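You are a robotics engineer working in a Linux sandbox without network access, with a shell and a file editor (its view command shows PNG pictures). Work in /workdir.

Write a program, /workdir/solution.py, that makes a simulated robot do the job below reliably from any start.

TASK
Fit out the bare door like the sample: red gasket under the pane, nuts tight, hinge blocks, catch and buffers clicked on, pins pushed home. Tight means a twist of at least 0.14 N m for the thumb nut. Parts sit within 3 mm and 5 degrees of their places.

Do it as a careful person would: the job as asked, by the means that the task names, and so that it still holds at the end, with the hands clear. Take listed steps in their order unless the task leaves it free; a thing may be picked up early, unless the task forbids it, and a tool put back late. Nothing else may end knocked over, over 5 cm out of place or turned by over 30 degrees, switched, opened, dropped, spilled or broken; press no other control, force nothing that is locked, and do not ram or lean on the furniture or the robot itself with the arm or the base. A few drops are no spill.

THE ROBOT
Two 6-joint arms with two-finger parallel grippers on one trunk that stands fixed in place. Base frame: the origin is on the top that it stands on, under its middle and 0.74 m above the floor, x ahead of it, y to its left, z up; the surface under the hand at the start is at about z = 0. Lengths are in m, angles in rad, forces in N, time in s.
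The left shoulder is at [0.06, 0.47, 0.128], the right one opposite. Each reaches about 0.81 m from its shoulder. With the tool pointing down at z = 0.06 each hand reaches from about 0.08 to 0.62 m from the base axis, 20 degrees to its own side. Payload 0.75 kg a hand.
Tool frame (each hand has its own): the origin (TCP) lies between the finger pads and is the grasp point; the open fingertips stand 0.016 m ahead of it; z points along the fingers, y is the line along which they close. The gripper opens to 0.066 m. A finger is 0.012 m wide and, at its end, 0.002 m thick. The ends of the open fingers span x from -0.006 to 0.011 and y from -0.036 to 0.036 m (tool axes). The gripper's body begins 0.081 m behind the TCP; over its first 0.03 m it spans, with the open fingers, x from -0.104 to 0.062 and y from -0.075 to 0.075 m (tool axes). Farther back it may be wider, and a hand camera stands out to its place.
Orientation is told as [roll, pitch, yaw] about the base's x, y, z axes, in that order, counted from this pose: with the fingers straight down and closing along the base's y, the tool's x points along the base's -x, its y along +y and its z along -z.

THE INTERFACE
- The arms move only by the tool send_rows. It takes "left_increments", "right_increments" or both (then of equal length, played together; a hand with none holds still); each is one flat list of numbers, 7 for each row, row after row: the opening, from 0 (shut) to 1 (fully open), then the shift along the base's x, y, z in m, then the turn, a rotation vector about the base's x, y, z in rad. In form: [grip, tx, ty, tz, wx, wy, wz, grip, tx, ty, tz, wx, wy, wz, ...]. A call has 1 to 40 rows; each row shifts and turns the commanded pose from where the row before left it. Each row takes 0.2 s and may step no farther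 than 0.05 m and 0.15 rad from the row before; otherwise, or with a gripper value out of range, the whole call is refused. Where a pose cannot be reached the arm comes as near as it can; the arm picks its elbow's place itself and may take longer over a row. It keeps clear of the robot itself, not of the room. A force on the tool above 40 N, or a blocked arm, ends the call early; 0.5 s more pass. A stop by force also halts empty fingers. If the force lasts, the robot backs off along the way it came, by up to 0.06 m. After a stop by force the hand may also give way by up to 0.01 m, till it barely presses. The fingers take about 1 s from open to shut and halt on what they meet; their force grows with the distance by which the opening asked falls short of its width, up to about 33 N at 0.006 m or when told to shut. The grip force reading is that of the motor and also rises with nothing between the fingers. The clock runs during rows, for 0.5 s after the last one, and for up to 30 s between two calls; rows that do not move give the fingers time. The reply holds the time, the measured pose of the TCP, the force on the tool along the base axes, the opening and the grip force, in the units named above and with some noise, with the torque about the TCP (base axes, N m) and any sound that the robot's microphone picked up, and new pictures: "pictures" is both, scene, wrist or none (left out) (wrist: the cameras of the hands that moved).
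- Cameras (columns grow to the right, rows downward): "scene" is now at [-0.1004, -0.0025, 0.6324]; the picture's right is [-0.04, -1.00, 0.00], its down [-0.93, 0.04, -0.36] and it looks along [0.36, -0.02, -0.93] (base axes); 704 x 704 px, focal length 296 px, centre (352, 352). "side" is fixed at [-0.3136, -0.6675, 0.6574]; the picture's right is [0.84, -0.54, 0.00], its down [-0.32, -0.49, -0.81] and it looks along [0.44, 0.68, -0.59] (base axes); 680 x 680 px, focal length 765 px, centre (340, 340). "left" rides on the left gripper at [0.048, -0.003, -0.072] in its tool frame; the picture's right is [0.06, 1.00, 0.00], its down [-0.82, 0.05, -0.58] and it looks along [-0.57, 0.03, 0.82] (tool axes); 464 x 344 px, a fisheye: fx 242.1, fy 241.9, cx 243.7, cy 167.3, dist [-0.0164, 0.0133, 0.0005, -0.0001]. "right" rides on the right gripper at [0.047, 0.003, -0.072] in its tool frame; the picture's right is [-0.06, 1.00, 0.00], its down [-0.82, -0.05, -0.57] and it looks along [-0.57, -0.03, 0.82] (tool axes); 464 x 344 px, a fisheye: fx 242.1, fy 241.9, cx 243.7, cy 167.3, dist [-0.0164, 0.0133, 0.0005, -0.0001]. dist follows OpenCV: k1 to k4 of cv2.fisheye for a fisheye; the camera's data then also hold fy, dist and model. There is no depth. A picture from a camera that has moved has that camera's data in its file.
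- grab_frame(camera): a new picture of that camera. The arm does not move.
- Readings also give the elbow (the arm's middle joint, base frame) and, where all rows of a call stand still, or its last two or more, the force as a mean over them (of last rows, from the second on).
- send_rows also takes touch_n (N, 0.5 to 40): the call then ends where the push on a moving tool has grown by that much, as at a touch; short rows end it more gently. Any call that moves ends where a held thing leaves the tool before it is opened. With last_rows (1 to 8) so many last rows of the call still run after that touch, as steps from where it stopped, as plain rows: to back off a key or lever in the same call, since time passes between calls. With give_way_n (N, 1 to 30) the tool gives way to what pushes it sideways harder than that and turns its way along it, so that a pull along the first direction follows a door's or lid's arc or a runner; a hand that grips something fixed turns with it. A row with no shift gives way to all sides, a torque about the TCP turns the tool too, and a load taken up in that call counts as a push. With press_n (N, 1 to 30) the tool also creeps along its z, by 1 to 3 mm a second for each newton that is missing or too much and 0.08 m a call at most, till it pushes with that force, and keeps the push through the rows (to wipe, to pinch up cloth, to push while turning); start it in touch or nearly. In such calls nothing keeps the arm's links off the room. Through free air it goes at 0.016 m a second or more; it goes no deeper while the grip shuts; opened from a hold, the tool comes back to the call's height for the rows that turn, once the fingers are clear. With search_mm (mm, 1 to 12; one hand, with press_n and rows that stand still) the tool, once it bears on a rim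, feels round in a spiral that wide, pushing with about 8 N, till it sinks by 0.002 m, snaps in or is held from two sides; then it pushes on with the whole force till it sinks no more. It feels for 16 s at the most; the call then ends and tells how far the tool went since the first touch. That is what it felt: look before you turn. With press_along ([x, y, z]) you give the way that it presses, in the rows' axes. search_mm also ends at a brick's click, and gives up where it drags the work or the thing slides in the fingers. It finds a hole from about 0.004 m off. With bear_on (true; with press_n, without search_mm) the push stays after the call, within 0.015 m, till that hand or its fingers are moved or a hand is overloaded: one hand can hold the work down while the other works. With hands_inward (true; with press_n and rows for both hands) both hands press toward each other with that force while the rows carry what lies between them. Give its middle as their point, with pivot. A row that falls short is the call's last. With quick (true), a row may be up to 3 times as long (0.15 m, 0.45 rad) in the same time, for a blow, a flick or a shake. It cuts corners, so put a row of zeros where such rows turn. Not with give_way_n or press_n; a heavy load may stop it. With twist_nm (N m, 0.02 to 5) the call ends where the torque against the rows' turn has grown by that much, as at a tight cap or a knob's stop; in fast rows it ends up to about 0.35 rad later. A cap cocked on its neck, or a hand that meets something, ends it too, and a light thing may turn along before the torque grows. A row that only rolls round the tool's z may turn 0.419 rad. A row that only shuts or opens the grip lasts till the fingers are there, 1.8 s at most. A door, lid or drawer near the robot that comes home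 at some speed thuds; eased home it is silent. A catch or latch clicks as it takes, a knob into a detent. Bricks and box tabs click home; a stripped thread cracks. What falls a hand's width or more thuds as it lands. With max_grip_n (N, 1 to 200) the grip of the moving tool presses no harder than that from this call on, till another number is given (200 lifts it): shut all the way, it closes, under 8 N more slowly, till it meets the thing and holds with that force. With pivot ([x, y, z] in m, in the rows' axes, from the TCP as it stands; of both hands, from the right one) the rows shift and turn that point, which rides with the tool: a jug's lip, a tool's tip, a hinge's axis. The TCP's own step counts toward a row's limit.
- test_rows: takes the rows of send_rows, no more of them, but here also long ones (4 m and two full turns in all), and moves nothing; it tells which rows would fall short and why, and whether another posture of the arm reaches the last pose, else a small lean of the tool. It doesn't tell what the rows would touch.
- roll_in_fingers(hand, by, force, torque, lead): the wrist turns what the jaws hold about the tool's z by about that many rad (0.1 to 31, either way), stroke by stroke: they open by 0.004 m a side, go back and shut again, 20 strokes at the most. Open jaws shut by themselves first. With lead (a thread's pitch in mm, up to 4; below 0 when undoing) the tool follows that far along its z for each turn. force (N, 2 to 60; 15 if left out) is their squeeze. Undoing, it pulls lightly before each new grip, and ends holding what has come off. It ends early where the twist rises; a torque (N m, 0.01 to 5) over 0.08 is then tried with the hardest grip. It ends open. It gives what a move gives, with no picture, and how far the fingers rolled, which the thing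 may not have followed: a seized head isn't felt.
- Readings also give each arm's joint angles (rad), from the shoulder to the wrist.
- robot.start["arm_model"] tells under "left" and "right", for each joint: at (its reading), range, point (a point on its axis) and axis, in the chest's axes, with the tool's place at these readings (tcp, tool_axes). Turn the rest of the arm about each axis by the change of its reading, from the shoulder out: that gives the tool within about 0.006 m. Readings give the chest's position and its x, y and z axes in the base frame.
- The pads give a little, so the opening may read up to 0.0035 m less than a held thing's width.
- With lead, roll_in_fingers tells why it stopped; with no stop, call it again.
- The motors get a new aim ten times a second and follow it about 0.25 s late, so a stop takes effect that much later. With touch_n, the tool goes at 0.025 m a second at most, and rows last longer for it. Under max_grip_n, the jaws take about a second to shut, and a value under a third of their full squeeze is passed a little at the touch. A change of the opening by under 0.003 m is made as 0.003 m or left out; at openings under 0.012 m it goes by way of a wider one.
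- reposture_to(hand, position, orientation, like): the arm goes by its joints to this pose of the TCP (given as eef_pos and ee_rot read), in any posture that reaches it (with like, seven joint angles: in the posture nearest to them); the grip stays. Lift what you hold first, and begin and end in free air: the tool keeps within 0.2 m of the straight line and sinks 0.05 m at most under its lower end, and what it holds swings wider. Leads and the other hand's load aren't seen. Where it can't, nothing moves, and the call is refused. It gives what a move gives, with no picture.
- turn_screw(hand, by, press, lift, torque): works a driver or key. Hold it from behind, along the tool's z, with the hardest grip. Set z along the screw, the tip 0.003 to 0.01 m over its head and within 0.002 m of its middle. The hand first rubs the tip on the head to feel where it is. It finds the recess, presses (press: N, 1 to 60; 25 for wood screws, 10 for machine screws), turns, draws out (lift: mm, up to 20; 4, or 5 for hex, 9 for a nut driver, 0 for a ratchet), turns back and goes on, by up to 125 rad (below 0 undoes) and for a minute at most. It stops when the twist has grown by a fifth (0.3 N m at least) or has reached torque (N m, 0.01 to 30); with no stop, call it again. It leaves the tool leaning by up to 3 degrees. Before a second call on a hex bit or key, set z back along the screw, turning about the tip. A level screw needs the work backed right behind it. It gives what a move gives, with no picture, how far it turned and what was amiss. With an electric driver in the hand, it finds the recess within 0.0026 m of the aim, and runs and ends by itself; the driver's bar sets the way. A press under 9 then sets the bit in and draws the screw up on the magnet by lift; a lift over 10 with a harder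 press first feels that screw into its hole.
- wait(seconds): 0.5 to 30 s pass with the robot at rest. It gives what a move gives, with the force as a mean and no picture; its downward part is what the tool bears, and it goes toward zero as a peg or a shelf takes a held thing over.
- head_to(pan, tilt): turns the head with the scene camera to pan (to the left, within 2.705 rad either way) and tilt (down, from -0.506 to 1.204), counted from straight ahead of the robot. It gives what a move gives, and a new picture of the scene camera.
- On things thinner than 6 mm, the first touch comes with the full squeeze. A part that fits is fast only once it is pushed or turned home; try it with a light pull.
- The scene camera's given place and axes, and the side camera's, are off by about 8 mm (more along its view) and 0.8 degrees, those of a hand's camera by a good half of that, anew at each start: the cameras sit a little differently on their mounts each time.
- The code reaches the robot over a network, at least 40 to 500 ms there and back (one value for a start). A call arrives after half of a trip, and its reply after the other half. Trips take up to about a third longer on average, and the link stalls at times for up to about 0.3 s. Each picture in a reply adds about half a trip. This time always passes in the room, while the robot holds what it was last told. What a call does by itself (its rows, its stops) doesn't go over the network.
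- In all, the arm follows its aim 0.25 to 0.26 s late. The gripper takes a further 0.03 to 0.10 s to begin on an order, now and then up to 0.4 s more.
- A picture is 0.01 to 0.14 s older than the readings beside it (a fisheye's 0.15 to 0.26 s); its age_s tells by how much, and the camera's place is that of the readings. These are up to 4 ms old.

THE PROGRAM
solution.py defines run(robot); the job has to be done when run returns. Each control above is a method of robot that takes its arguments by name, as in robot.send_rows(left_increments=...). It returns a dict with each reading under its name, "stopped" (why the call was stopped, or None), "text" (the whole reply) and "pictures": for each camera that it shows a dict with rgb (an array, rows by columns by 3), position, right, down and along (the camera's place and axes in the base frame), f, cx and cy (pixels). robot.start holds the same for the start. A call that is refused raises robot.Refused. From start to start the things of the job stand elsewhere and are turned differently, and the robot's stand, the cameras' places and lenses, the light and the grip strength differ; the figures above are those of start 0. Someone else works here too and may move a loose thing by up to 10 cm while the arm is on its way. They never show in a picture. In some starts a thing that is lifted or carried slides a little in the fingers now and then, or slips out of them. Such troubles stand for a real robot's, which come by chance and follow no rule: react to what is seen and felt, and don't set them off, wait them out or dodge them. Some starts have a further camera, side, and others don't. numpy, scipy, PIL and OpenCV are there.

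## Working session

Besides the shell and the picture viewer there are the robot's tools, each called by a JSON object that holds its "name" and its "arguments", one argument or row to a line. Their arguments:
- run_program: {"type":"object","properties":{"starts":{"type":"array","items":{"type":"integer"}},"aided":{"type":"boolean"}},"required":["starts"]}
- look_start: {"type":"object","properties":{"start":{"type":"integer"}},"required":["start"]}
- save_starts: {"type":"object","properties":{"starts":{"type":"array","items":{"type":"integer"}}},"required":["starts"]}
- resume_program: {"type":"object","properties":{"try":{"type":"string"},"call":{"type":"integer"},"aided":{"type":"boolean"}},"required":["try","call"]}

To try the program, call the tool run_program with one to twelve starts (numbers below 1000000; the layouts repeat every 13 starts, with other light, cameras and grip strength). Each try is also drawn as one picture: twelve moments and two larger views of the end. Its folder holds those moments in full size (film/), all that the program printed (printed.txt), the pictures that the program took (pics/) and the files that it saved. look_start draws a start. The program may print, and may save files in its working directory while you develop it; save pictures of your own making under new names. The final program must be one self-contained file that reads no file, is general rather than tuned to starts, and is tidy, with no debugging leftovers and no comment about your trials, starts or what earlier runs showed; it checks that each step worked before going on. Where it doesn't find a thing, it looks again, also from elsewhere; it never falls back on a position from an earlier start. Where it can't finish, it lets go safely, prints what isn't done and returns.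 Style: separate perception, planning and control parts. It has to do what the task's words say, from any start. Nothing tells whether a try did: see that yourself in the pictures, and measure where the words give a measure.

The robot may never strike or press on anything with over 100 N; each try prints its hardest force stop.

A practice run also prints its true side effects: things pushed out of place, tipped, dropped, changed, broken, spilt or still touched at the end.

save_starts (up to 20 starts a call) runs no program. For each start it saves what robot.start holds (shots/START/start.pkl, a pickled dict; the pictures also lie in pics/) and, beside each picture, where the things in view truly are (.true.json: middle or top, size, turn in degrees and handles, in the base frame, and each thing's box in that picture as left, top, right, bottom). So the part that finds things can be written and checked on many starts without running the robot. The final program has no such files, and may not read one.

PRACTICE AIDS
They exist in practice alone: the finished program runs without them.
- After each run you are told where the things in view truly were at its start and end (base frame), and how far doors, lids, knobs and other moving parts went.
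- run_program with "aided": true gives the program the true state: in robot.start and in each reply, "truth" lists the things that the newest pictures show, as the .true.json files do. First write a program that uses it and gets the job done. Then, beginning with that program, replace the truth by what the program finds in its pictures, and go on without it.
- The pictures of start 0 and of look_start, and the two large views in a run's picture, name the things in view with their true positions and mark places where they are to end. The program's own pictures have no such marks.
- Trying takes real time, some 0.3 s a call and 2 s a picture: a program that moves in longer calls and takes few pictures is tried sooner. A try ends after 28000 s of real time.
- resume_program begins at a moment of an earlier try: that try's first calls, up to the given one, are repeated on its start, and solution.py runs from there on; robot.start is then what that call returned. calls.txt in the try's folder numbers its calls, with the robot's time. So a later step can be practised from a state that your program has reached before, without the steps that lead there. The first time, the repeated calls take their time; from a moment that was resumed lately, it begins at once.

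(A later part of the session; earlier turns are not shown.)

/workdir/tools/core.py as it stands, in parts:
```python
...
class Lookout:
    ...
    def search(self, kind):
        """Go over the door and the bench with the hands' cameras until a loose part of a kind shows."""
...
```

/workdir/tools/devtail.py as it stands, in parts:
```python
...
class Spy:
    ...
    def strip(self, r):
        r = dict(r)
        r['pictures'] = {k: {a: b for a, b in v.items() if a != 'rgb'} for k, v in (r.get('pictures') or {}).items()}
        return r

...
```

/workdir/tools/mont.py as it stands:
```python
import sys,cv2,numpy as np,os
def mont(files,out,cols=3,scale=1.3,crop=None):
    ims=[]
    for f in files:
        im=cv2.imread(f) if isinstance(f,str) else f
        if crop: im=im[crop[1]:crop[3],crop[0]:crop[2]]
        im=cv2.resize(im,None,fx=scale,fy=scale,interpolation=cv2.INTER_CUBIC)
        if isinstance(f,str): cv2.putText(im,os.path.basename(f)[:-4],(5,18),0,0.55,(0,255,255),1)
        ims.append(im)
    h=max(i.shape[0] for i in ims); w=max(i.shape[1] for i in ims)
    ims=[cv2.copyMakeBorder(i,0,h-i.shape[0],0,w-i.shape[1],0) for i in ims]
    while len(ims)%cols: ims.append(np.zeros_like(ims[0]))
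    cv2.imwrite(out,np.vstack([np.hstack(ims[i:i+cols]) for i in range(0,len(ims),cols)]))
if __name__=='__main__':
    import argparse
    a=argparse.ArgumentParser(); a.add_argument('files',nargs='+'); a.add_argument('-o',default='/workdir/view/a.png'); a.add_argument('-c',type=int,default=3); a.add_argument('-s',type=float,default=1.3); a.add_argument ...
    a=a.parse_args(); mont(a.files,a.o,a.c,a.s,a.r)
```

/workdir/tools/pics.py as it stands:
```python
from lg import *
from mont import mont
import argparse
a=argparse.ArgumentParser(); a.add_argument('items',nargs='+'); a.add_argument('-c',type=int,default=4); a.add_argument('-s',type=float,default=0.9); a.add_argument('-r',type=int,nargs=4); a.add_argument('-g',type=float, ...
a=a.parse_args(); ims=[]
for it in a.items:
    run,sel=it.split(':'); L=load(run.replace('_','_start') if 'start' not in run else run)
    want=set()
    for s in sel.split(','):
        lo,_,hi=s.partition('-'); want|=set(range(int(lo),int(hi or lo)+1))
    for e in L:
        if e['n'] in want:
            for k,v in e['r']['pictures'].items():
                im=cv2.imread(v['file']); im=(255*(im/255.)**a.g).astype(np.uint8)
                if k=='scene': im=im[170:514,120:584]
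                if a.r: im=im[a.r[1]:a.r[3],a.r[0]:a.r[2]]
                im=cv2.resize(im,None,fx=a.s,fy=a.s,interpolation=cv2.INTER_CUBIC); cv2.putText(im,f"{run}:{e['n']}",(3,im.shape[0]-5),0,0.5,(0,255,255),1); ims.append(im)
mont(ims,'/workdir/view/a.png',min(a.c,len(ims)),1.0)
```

```bash
cd /workdir && grep "tilt sur" runs/020_start46/notes.txt | sed -n '13,18p' | cut -c1-200; cat > /tmp/s1.py <<'E'
import re,glob,numpy as np
out=[]
for f in sorted(glob.glob('/workdir/runs/01[3-9]*/notes.txt')+glob.glob('/workdir/runs/02*/notes.txt')):
    kind=None
    for l in open(f):
        m=re.search(r'PLACE \w+ (\w+)',l)
        if m: kind=m[1]
        m=re.search(r'SEATED sur (\d+) share (\S+) (.*?) \[(.*)\]',l)
        if m:
            g=np.array([list(map(int,x.split('/'))) for x in m[3].split()],float); g=g[g[:,1]>=10]
            out.append((np.mean(np.minimum(1,g[:,0]/g[:,1])),f.split('/')[3],kind,l.strip()[:130]))
out.sort()
print(len(out))
for o in out[:26]: print('%.2f'%o[0],*o[1:])
E
./py /tmp/s1.py
```

```text
[137 208s]   tilt sur 18 share 1.00 148/148 28/28 148/148 28/28 | sur 1 share 1.00 148/148 28/28 148/148 27/28 [ 2.7  0.8  8.7 79.5  6.2 -2.1]
[139 210s]   tilt sur 3 share 0.92 148/148 0/28 148/148 28/28 | sur 0 share 1.00 146/146 3/4 148/148 28/28 [ 0.4  0.1  6.4  5.6  6.3 -2.3]
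[159 235s]   tilt sur 1 share 1.00 148/148 28/28 148/148 28/28 | sur 0 share 1.00 148/148 28/28 148/148 28/28 [ 0.1 -0.0 -1.7  5.3 36.9 -8.6]
[161 237s]   tilt sur 4 share 1.00 148/148 28/28 148/148 28/28 | sur 0 share 1.00 148/148 28/28 148/148 28/28 [-0.5  0.3 -0.3  0.4 22.0 -2.2]
[173 249s]   tilt sur 1 share 1.00 148/148 28/28 148/148 28/28 | sur 0 share 1.00 148/148 28/28 148/148 28/28 [  0.8  -0.8  -0.3 -85.2  14.3 -10.3]
[175 252s]   tilt sur 1 share 0.97 142/148 18/19 148/148 23/28 | sur 0 share 0.97 142/148 18/19 148/148 23/28 [ -0.2   0.2   0.1 -36.2  11.5  -1.8]
212
0.20 013_start40 gasket [73 174s]   SEATED sur 13 share 0.33 54/68 0/30 0/2 0/35 0/30 [ -0.3  -6.5  -0.4   8.4   3.0 -44.3]
0.30 020_start48 pane [124 210s]   SEATED sur 20 share 0.45 66/66 7/33 0/50 0/14 [  6.1   0.6   0.4   0.5 -35.2  92.0]
0.33 020_start48 pane [123 207s]   SEATED sur 24 share 0.39 54/54 0/54 0/30 [  0.7  -7.3  -1.0   4.3 -12.9  96.7]
0.46 020_start41 glazing [254 370s]   SEATED sur 7 share 0.50 0/136 139/139 11/28 [-1.9 -4.5 -0.7 16.3 13.9  3.8]
0.48 020_start41 glazing [255 375s]   SEATED sur 8 share 0.50 0/148 10/28 7/11 159/159 11/28 [ -3.8  -3.9   0.6 -15.0  -4.1   4.9]
0.50 020_start46 glazing [157 231s]   SEATED sur 4 share 0.84 148/148 0/28 148/148 0/28 [  0.1   1.1   2.7   0.8  36.1   4.0]
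0.56 020_start43 glazing [201 348s]   SEATED sur 1 share 0.78 123/148 9/6 125/147 0/28 [  0.5  -0.1  -0.5  -0.0 -19.3   3.4]
0.61 013_start40 gasket [67 155s]   SEATED sur 37 share 0.72 57/68 30/30 1/2 0/22 [  2.2  -9.7   3.2  -6.9  28.4 -88.5]
0.68 016_start43 glazing [96 205s]   SEATED sur 0 share 0.80 125/148 28/28 127/148 0/28 [-0.2  0.2 -0.3 -0.7 -8.7 -4.8]
0.70 016_start51 glazing [104 209s]   SEATED sur 0 share 0.83 139/148 28/28 125/148 0/28 [ 0.3 -0.1 -0.2 -2.4 -2.6 -2.4]
0.70 013_start38 glazing [124 213s]   SEATED sur 0 share 0.84 135/148 28/28 134/148 0/28 [-0.2  0.2 -0.5  2.3 -6.6 -3.4]
0.71 018_start42 glazing [100 187s]   SEATED sur 1 share 0.89 135/148 1/0 145/146 6/28 [-0.0  0.0 -1.7  6.0 -6.5 -8.2]
0.71 017_start48 glazing [139 232s]   SEATED sur 2 share 0.82 146/148 28/28 110/148 3/28 [  0.2  -0.6  -1.9   9.3 -26.9   1.8]
0.71 020_start43 glazing [147 274s]   SEATED sur 1 share 0.86 134/148 20/17 138/147 0/28 [  0.1  -0.2  -0.5   1.9 -20.8  -0.7]
0.71 016_start42 glazing [99 187s]   SEATED sur 1 share 0.88 133/148 7/7 145/147 7/28 [-0.3 -0.4 -1.5 -1.3 -7.9  2.8]
0.72 017_start42 glazing [99 184s]   SEATED sur 0 share 0.89 134/148 8/8 146/147 7/28 [-0.3 -0.5 -1.2  2.1  2.0 -5.7]
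0.72 018_start48 pane [77 155s]   SEATED sur 0 share 0.73 66/66 1/1 30/64 21/30 [ 0.1  0.6 -0.6  3.3  7.1  1.5]
0.74 017_start43 glazing [118 250s]   SEATED sur 1 share 0.87 137/148 28/28 140/148 2/28 [ 0.1  0.4 -1.7  3.5  4.7  1.5]
0.74 017_start44 pane [79 156s]   SEATED sur 0 share 0.83 60/65 62/62 9/30 [-0.2  0.4 -0.7 -8.3  9.2  1.5]
0.75 017_start51 glazing [99 200s]   SEATED sur 2 share 0.88 145/148 28/28 133/148 3/28 [  0.1  -0.4  -2.5  -6.1 -20.6  -4.9]
0.75 019_start61 pane [78 147s]   SEATED sur 1 share 0.79 66/66 8/7 38/65 20/30 [-0.8 -0.4 -1.1  4.5 -0.7  0.7]
0.76 017_start48 pane [81 159s]   SEATED sur 0 share 0.79 66/66 3/2 39/64 20/30 [-0.3 -0.4 -0.2 -6.4  9.0 -2.4]
0.77 013_start38 pane [83 155s]   SEATED sur 0 share 0.88 66/66 8/8 65/65 9/30 [-0.4  0.5 -0.4  4.8  4.3  0.9]
0.77 017_start51 glazing [118 231s]   SEATED sur 1 share 0.91 144/148 28/28 143/148 4/28 [ 0.1  0.2 -1.5  6.5 -5.9 -1.2]
0.77 020_start46 pane [121 189s]   SEATED sur 1 share 0.74 66/66 34/36 23/66 24/30 [-0.9  0.5 -0.3 -9.2 11.0  3.4]
0.77 015_start31 pane [89 178s]   SEATED sur 0 share 0.85 59/64 61/61 12/30 [-0.9 -0.4 -0.7 -2.4  3.3 -3.8]
```

```bash
cd /workdir && f(){ grep -v "door ok\|dip \| tilt sur" runs/020_start$1/notes.txt | cut -c1-165; }; echo == 48; f 48 | sed -n '/TEST DROP pane/,$p' | head -34; ./py tools/pics.py 020_48:100-135 -s 0.62 -c 5
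```

```text
== 48
[90 164s] TEST DROP pane at [ 198.7   46.2   78.3]
[92 166s] TROUBLE test drop
[93 168s]   held | NONE  | NONE  w 0.0
[93 168s] TROUBLE the pane has left the hand
[93 168s] TAKE left pane [ 197.8   49.0    0.0]
[95 170s]   locate pane steel PROPPED sur 0 share 0.93 55/64 68/68 27/30 [-0.5 -0.5 -0.0 -0.0  0.0  0.7]
[96 170s]   grasp turn 180 lean 0.0 at 0 0 crowd 0.06 1
[101 175s]   locate pane steel PROPPED sur 0 share 0.91 64/64 58/66 24/30 [ 0.0  0.0 -0.0 -0.0  0.0 -0.0]
[103 175s]   grasp turn 180 lean 0.0 at -14 0 crowd 0.12 1
[104 178s]   locate pane steel PROPPED sur 0 share 0.83 54/54 40/55 21/30 [ 0.0  0.0  0.0  0.0  0.0  0.0]
[109 188s]   gripped w 56.4 miss [ 1.6  0.3  0.1  6.4  5.0 -2.5] F [ 1.1 -1.3  5.4]
[110 190s]   held | sur 18 share 0.83 [-0.3 -3.0  1.6 -6.5 -1.9 -9.0] | sur 7 share 0.64 [  1.1  -1.4  -3.4  -4.3 133.7  26.0] w 56.4
[112 190s] PLACE left pane at (0, 0) mm on the door
[115 193s]   held | sur 2 share 0.78 [-0.1 -0.0  0.1 -4.7  3.9  2.4] | sur 1 share 0.77 [-0.4 -0.0  0.9  6.5  6.8  2.7] w 56.4
[116 195s]   held | sur 2 share 0.78 [-0.1 -0.0  0.1 -5.5  3.5  2.7] | sur 1 share 0.78 [ 0.4  0.0  0.8 -6.8  7.6  2.5] w 56.4
[120 202s]   enter [ 0.0  0.0] at [-0.4 -1.5  0.1] tilt [ 3.3 -4.7 -4.2] F [ 1.1  5.7  0.4]
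[121 202s]   lower [-0.9 -1.6 -0.9] F [ 3.9 -0.6  2.5]
[123 207s]   SEATED sur 24 share 0.39 54/54 0/54 0/30 [  0.7  -7.3  -1.0   4.3 -12.9  96.7]
[124 210s]   SEATED sur 20 share 0.45 66/66 7/33 0/50 0/14 [  6.1   0.6   0.4   0.5 -35.2  92.0]
[124 210s] TROUBLE it does not lie in its place
[124 210s] TAKE left pane [ 187.0   24.8    6.4]
[128 215s] TROUBLE the pane is not where it was seen
[155 265s] TROUBLE no loose pane is to be found
[182 312s] TROUBLE no loose pane is to be found
[209 357s] TROUBLE no loose pane is to be found
[236 403s] TROUBLE no loose pane is to be found
[236 403s] Traceback (most recent call last):
  File "solution.py", line 2286, in run
    job.fit(SEATS[i])
    ~~~~~~~^^^^^^^^^^
  File "solution.py", line 2175, in fit
    raise Trouble(f"the {seat} could not be fitted")
<run_path>.Trouble: the pane at (0, 0) mm on the door could not be fitted
```

View /workdir/view/a.png

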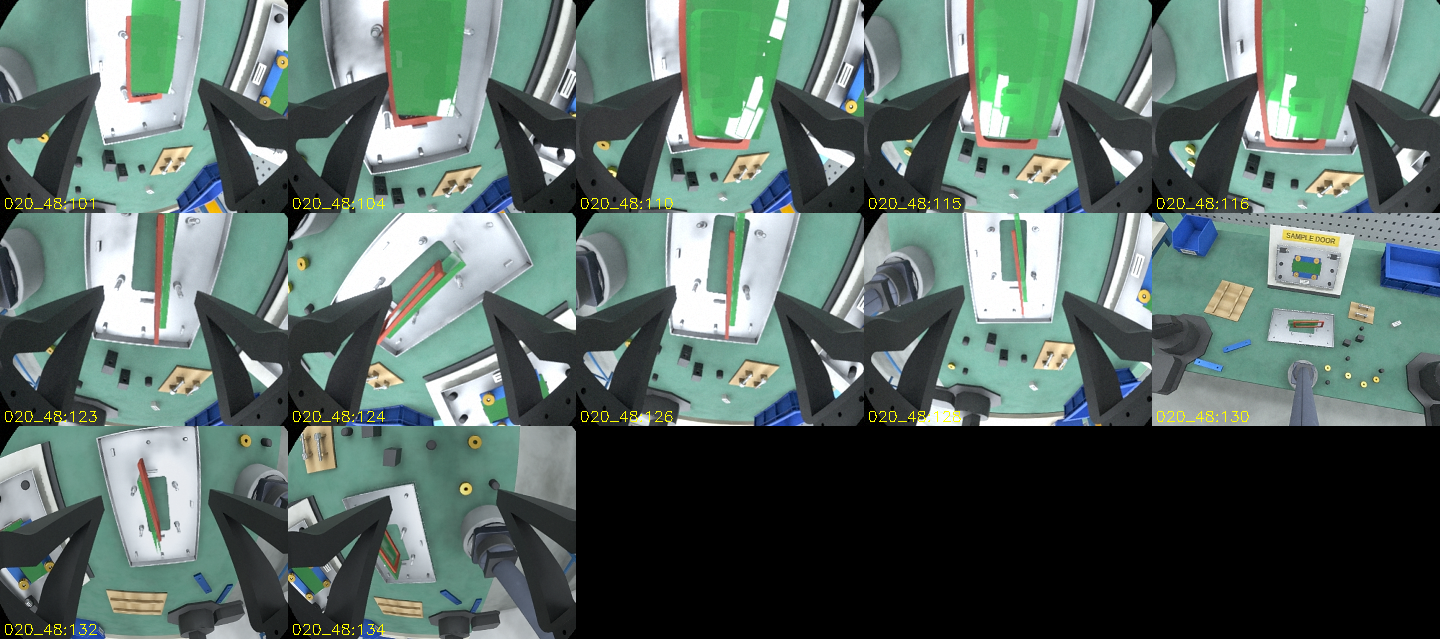

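```bash
cd /workdir && f(){ grep -v "door ok\|dip \| tilt sur" runs/020_start$1/notes.txt | cut -c1-185; }; for s in 42 44; do echo == $s; f $s | grep -B9 -A8 "force on the tool\|above 40\| N;"| head -40; done; echo == 44;  f 44 | sed -n '/TEST DROP pane/,$p' | head -14;  echo == 42;  f 42 | sed -n '/TEST DROP pane/,$p' | head -12
```

```text
== 42
[149 253s]   held | sur 2 share 0.99 [-0.3  0.4  0.2  0.9 -2.6 21.9] | sur 1 share 0.99 [-0.3  0.4  0.3  0.8 -2.6 22.0] w 19.1
[152 254s] TEST DROP glazing bar at [  96.7  283.4   83.7]
[154 256s] TROUBLE test drop
[155 258s]   held | NONE  | NONE  w 0.0
[155 258s] TROUBLE the glazing bar has left the hand
[155 258s] TAKE left glazing bar [ 101.6  291.6    0.0]
[157 259s]   locate glazing bar mat sur 0 share 1.00 148/148 2/3 145/145 28/28 [-0.1 -0.3  0.0  0.0  0.0 -2.4]
[158 259s]   grasp turn 0 lean 0.0 at 0 0 crowd 0.00 1
[159 262s]   locate glazing bar mat sur 0 share 1.00 144/144 142/142 28/28 [-0.1  0.5  0.0  0.0  0.0 -0.2]
[163 267s]   > send_rows STOP:stopped in row 1 (left hand): the force on the tool passed its limit at 40 N (the readings are from after the stop); the commanded pose is now the measured
[163 267s]   gripped w 21.8 miss [ 0.6 -1.8  0.2 -2.7 -1.9 -5.0] F [-2.0  0.9  5.0]
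[164 269s]   held | sur 0 share 0.99 [ 0.3  0.1  0.0  0.7 -0.4  2.0] | sur 0 share 1.00 [ 1.2  0.1 -0.6  0.7  3.5  2.0] w 19.1
[165 269s] PLACE left glazing bar at (0, 31) mm on the door
[167 274s]   held | sur 1 share 1.00 [ 0.1  0.0  0.1 -0.8  3.8 -1.1] | sur 0 share 0.99 [ 2.0  0.0 -1.2 -0.8 13.4 -1.2] w 19.1
[168 275s]   held | sur 0 share 1.00 [-0.1 -0.0 -0.1 -1.7  0.9 -0.0] | sur 0 share 0.99 [ 0.9 -0.0 -0.9 -1.8  5.3 -0.1] w 19.1
[171 279s]   enter [ 0.0  0.0] at [-0.1  0.8 12.6] tilt [-5.8 -7.4  2.3] F [ 1.2  0.9  2.2]
[172 280s]   lower [-0.3 -0.3  6.2] F [-0.6 -1.0  2.4]
[173 281s]   lower [-0.4 -0.0 -0.7] F [ 0.2  0.5  2.1]
== 44
[50 109s]   held | sur 1 share 1.00 [ 0.2 -0.1  0.4 11.2  5.1  0.4] | sur 0 share 1.00 [-0.4 -0.2  0.4 34.1  7.4  0.8] w 4.9
[53 111s] TEST DROP gasket at [ 184.4  203.3   85.1]
[55 114s] TROUBLE test drop
[56 115s]   held | NONE  | NONE  w 0.0
[56 115s] TROUBLE the gasket has left the hand
[56 115s] TAKE left gasket [ 161.9  205.8    0.0]
[58 117s]   locate gasket wood sur 1 share 1.00 62/62 62/62 30/30 [ 0.1  2.7  0.0  0.0  0.0 -6.0]
[59 117s]   grasp turn 180 lean 0.0 at 0 -23 crowd 0.00 1
[60 120s]   locate gasket wood sur 0 share 0.99 36/37 60/60 12/12 [-0.1 -0.4  0.0  0.0  0.0 -1.5]
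[68 129s]   > send_rows STOP:stopped in row 1 (left hand): the force on the tool passed its limit at 40 N (the readings are from after the stop); the commanded pose is now the measured 
[68 129s]   gripped w 17.1 miss [-3.1  1.7 -2.3 10.2 11.6  2.2] F [ 0.9 -1.0  1.6]
[69 131s]   held | sur 1 share 0.99 [-0.5 -0.2  0.6 -1.5  8.2 -1.2] | sur 0 share 1.00 [-1.4 -0.2  0.5 21.5  9.1 -1.0] w 4.9
[70 131s] PLACE left gasket at (0, 0) mm on the door
[72 136s]   held | sur 1 share 1.01 [-0.2  0.0  0.1 -2.2  1.4 -2.0] | sur 0 share 1.01 [-1.2  0.1 -0.3  2.4 -2.5 -2.2] w 4.9
[73 138s]   held | sur 0 share 1.00 [-0.0 -0.0  0.0 -0.6 -3.0 -1.0] | sur 0 share 1.00 [-1.1  0.0 -0.6  5.4 -8.0 -1.5] w 4.9
[76 142s]   enter [ 0.0  0.0] at [ 1.3 -0.2  0.4] tilt [-10.1  -3.4  -1.7] F [-0.9  5.2  8.5]
[77 143s]   lower [ 0.2 -0.4  0.2] F [ 0.6 -1.2  7.5]
[79 147s]   SEATED sur 0 share 0.98 61/61 46/48 7/7 [-0.3  0.4 -0.4 -7.3  1.7 -0.2]
== 44
[90 162s] TEST DROP pane at [ 231.3  183.4   85.1]
[92 165s] TROUBLE test drop
[93 167s]   held | NONE  | NONE  w 0.0
[93 167s] TROUBLE the pane has left the hand
[93 167s] TAKE left pane [ 231.4  185.0    0.0]
[95 169s]   locate pane mat sur 1 share 0.41 35/61 12/62 15/30 [-0.5  2.8  0.0  0.0  0.0 19.2]
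[97 171s] TROUBLE the pane is not where it was seen
[99 177s] TAKE left pane [ 230.7  186.6   16.0]
[101 184s]   locate pane wood sur 5 share 0.49 11/59 45/59 17/30 [  0.7   8.0   0.0   0.0   0.0  71.0]
[103 187s] TROUBLE the pane is not where it was seen
[122 224s]   locate pane mat PROPPED sur 0 share 1.01 48/48 50/49 33/33 [ 0.2 -0.1  0.0 -0.0  0.0 -0.0]
[122 224s] TAKE left pane [ 229.1  185.9   19.7]
[124 228s]   locate pane mat PROPPED sur 0 share 0.83 55/62 64/64 10/30 [ 0.0 -0.0  0.0 -0.0  0.0 -0.0]
[126 228s]   grasp turn 180 lean 0.0 at -28 0 crowd 0.50 1
== 42
[91 160s] TEST DROP pane at [ 304.1  278.6   84.0]
[93 162s] TROUBLE test drop
[94 164s]   held | NONE  | NONE  w 0.0
[94 164s] TROUBLE the pane has left the hand
[94 164s] TAKE left pane [ 303.4  276.7    0.0]
[96 170s]   locate pane mat NONE [ 0.0  0.0  0.0  0.0  0.0 -0.0]
[98 172s] TROUBLE the pane is not where it was seen
[100 177s] TAKE left pane [ 300.5  272.2   16.0]
[102 184s]   locate pane wood sur 2 share 0.48 15/66 30/30 47/66 0/30 [ 3.5  0.4 -0.0  0.0  0.0 84.9]
[104 186s]   locate pane mat sur 0 share 0.59 8/63 7/6 66/66 17/30 [  1.0   0.5   0.0   0.0   0.0 -40.8]
[105 186s]   grasp turn 180 lean -0.3 at -28 0 crowd 0.26 1
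[106 190s]   locate pane mat PROPPED sur 0 share 0.98 43/46 46/46 30/30 [-0.0 -0.0  0.0 -0.0 -0.0 -0.0]
```

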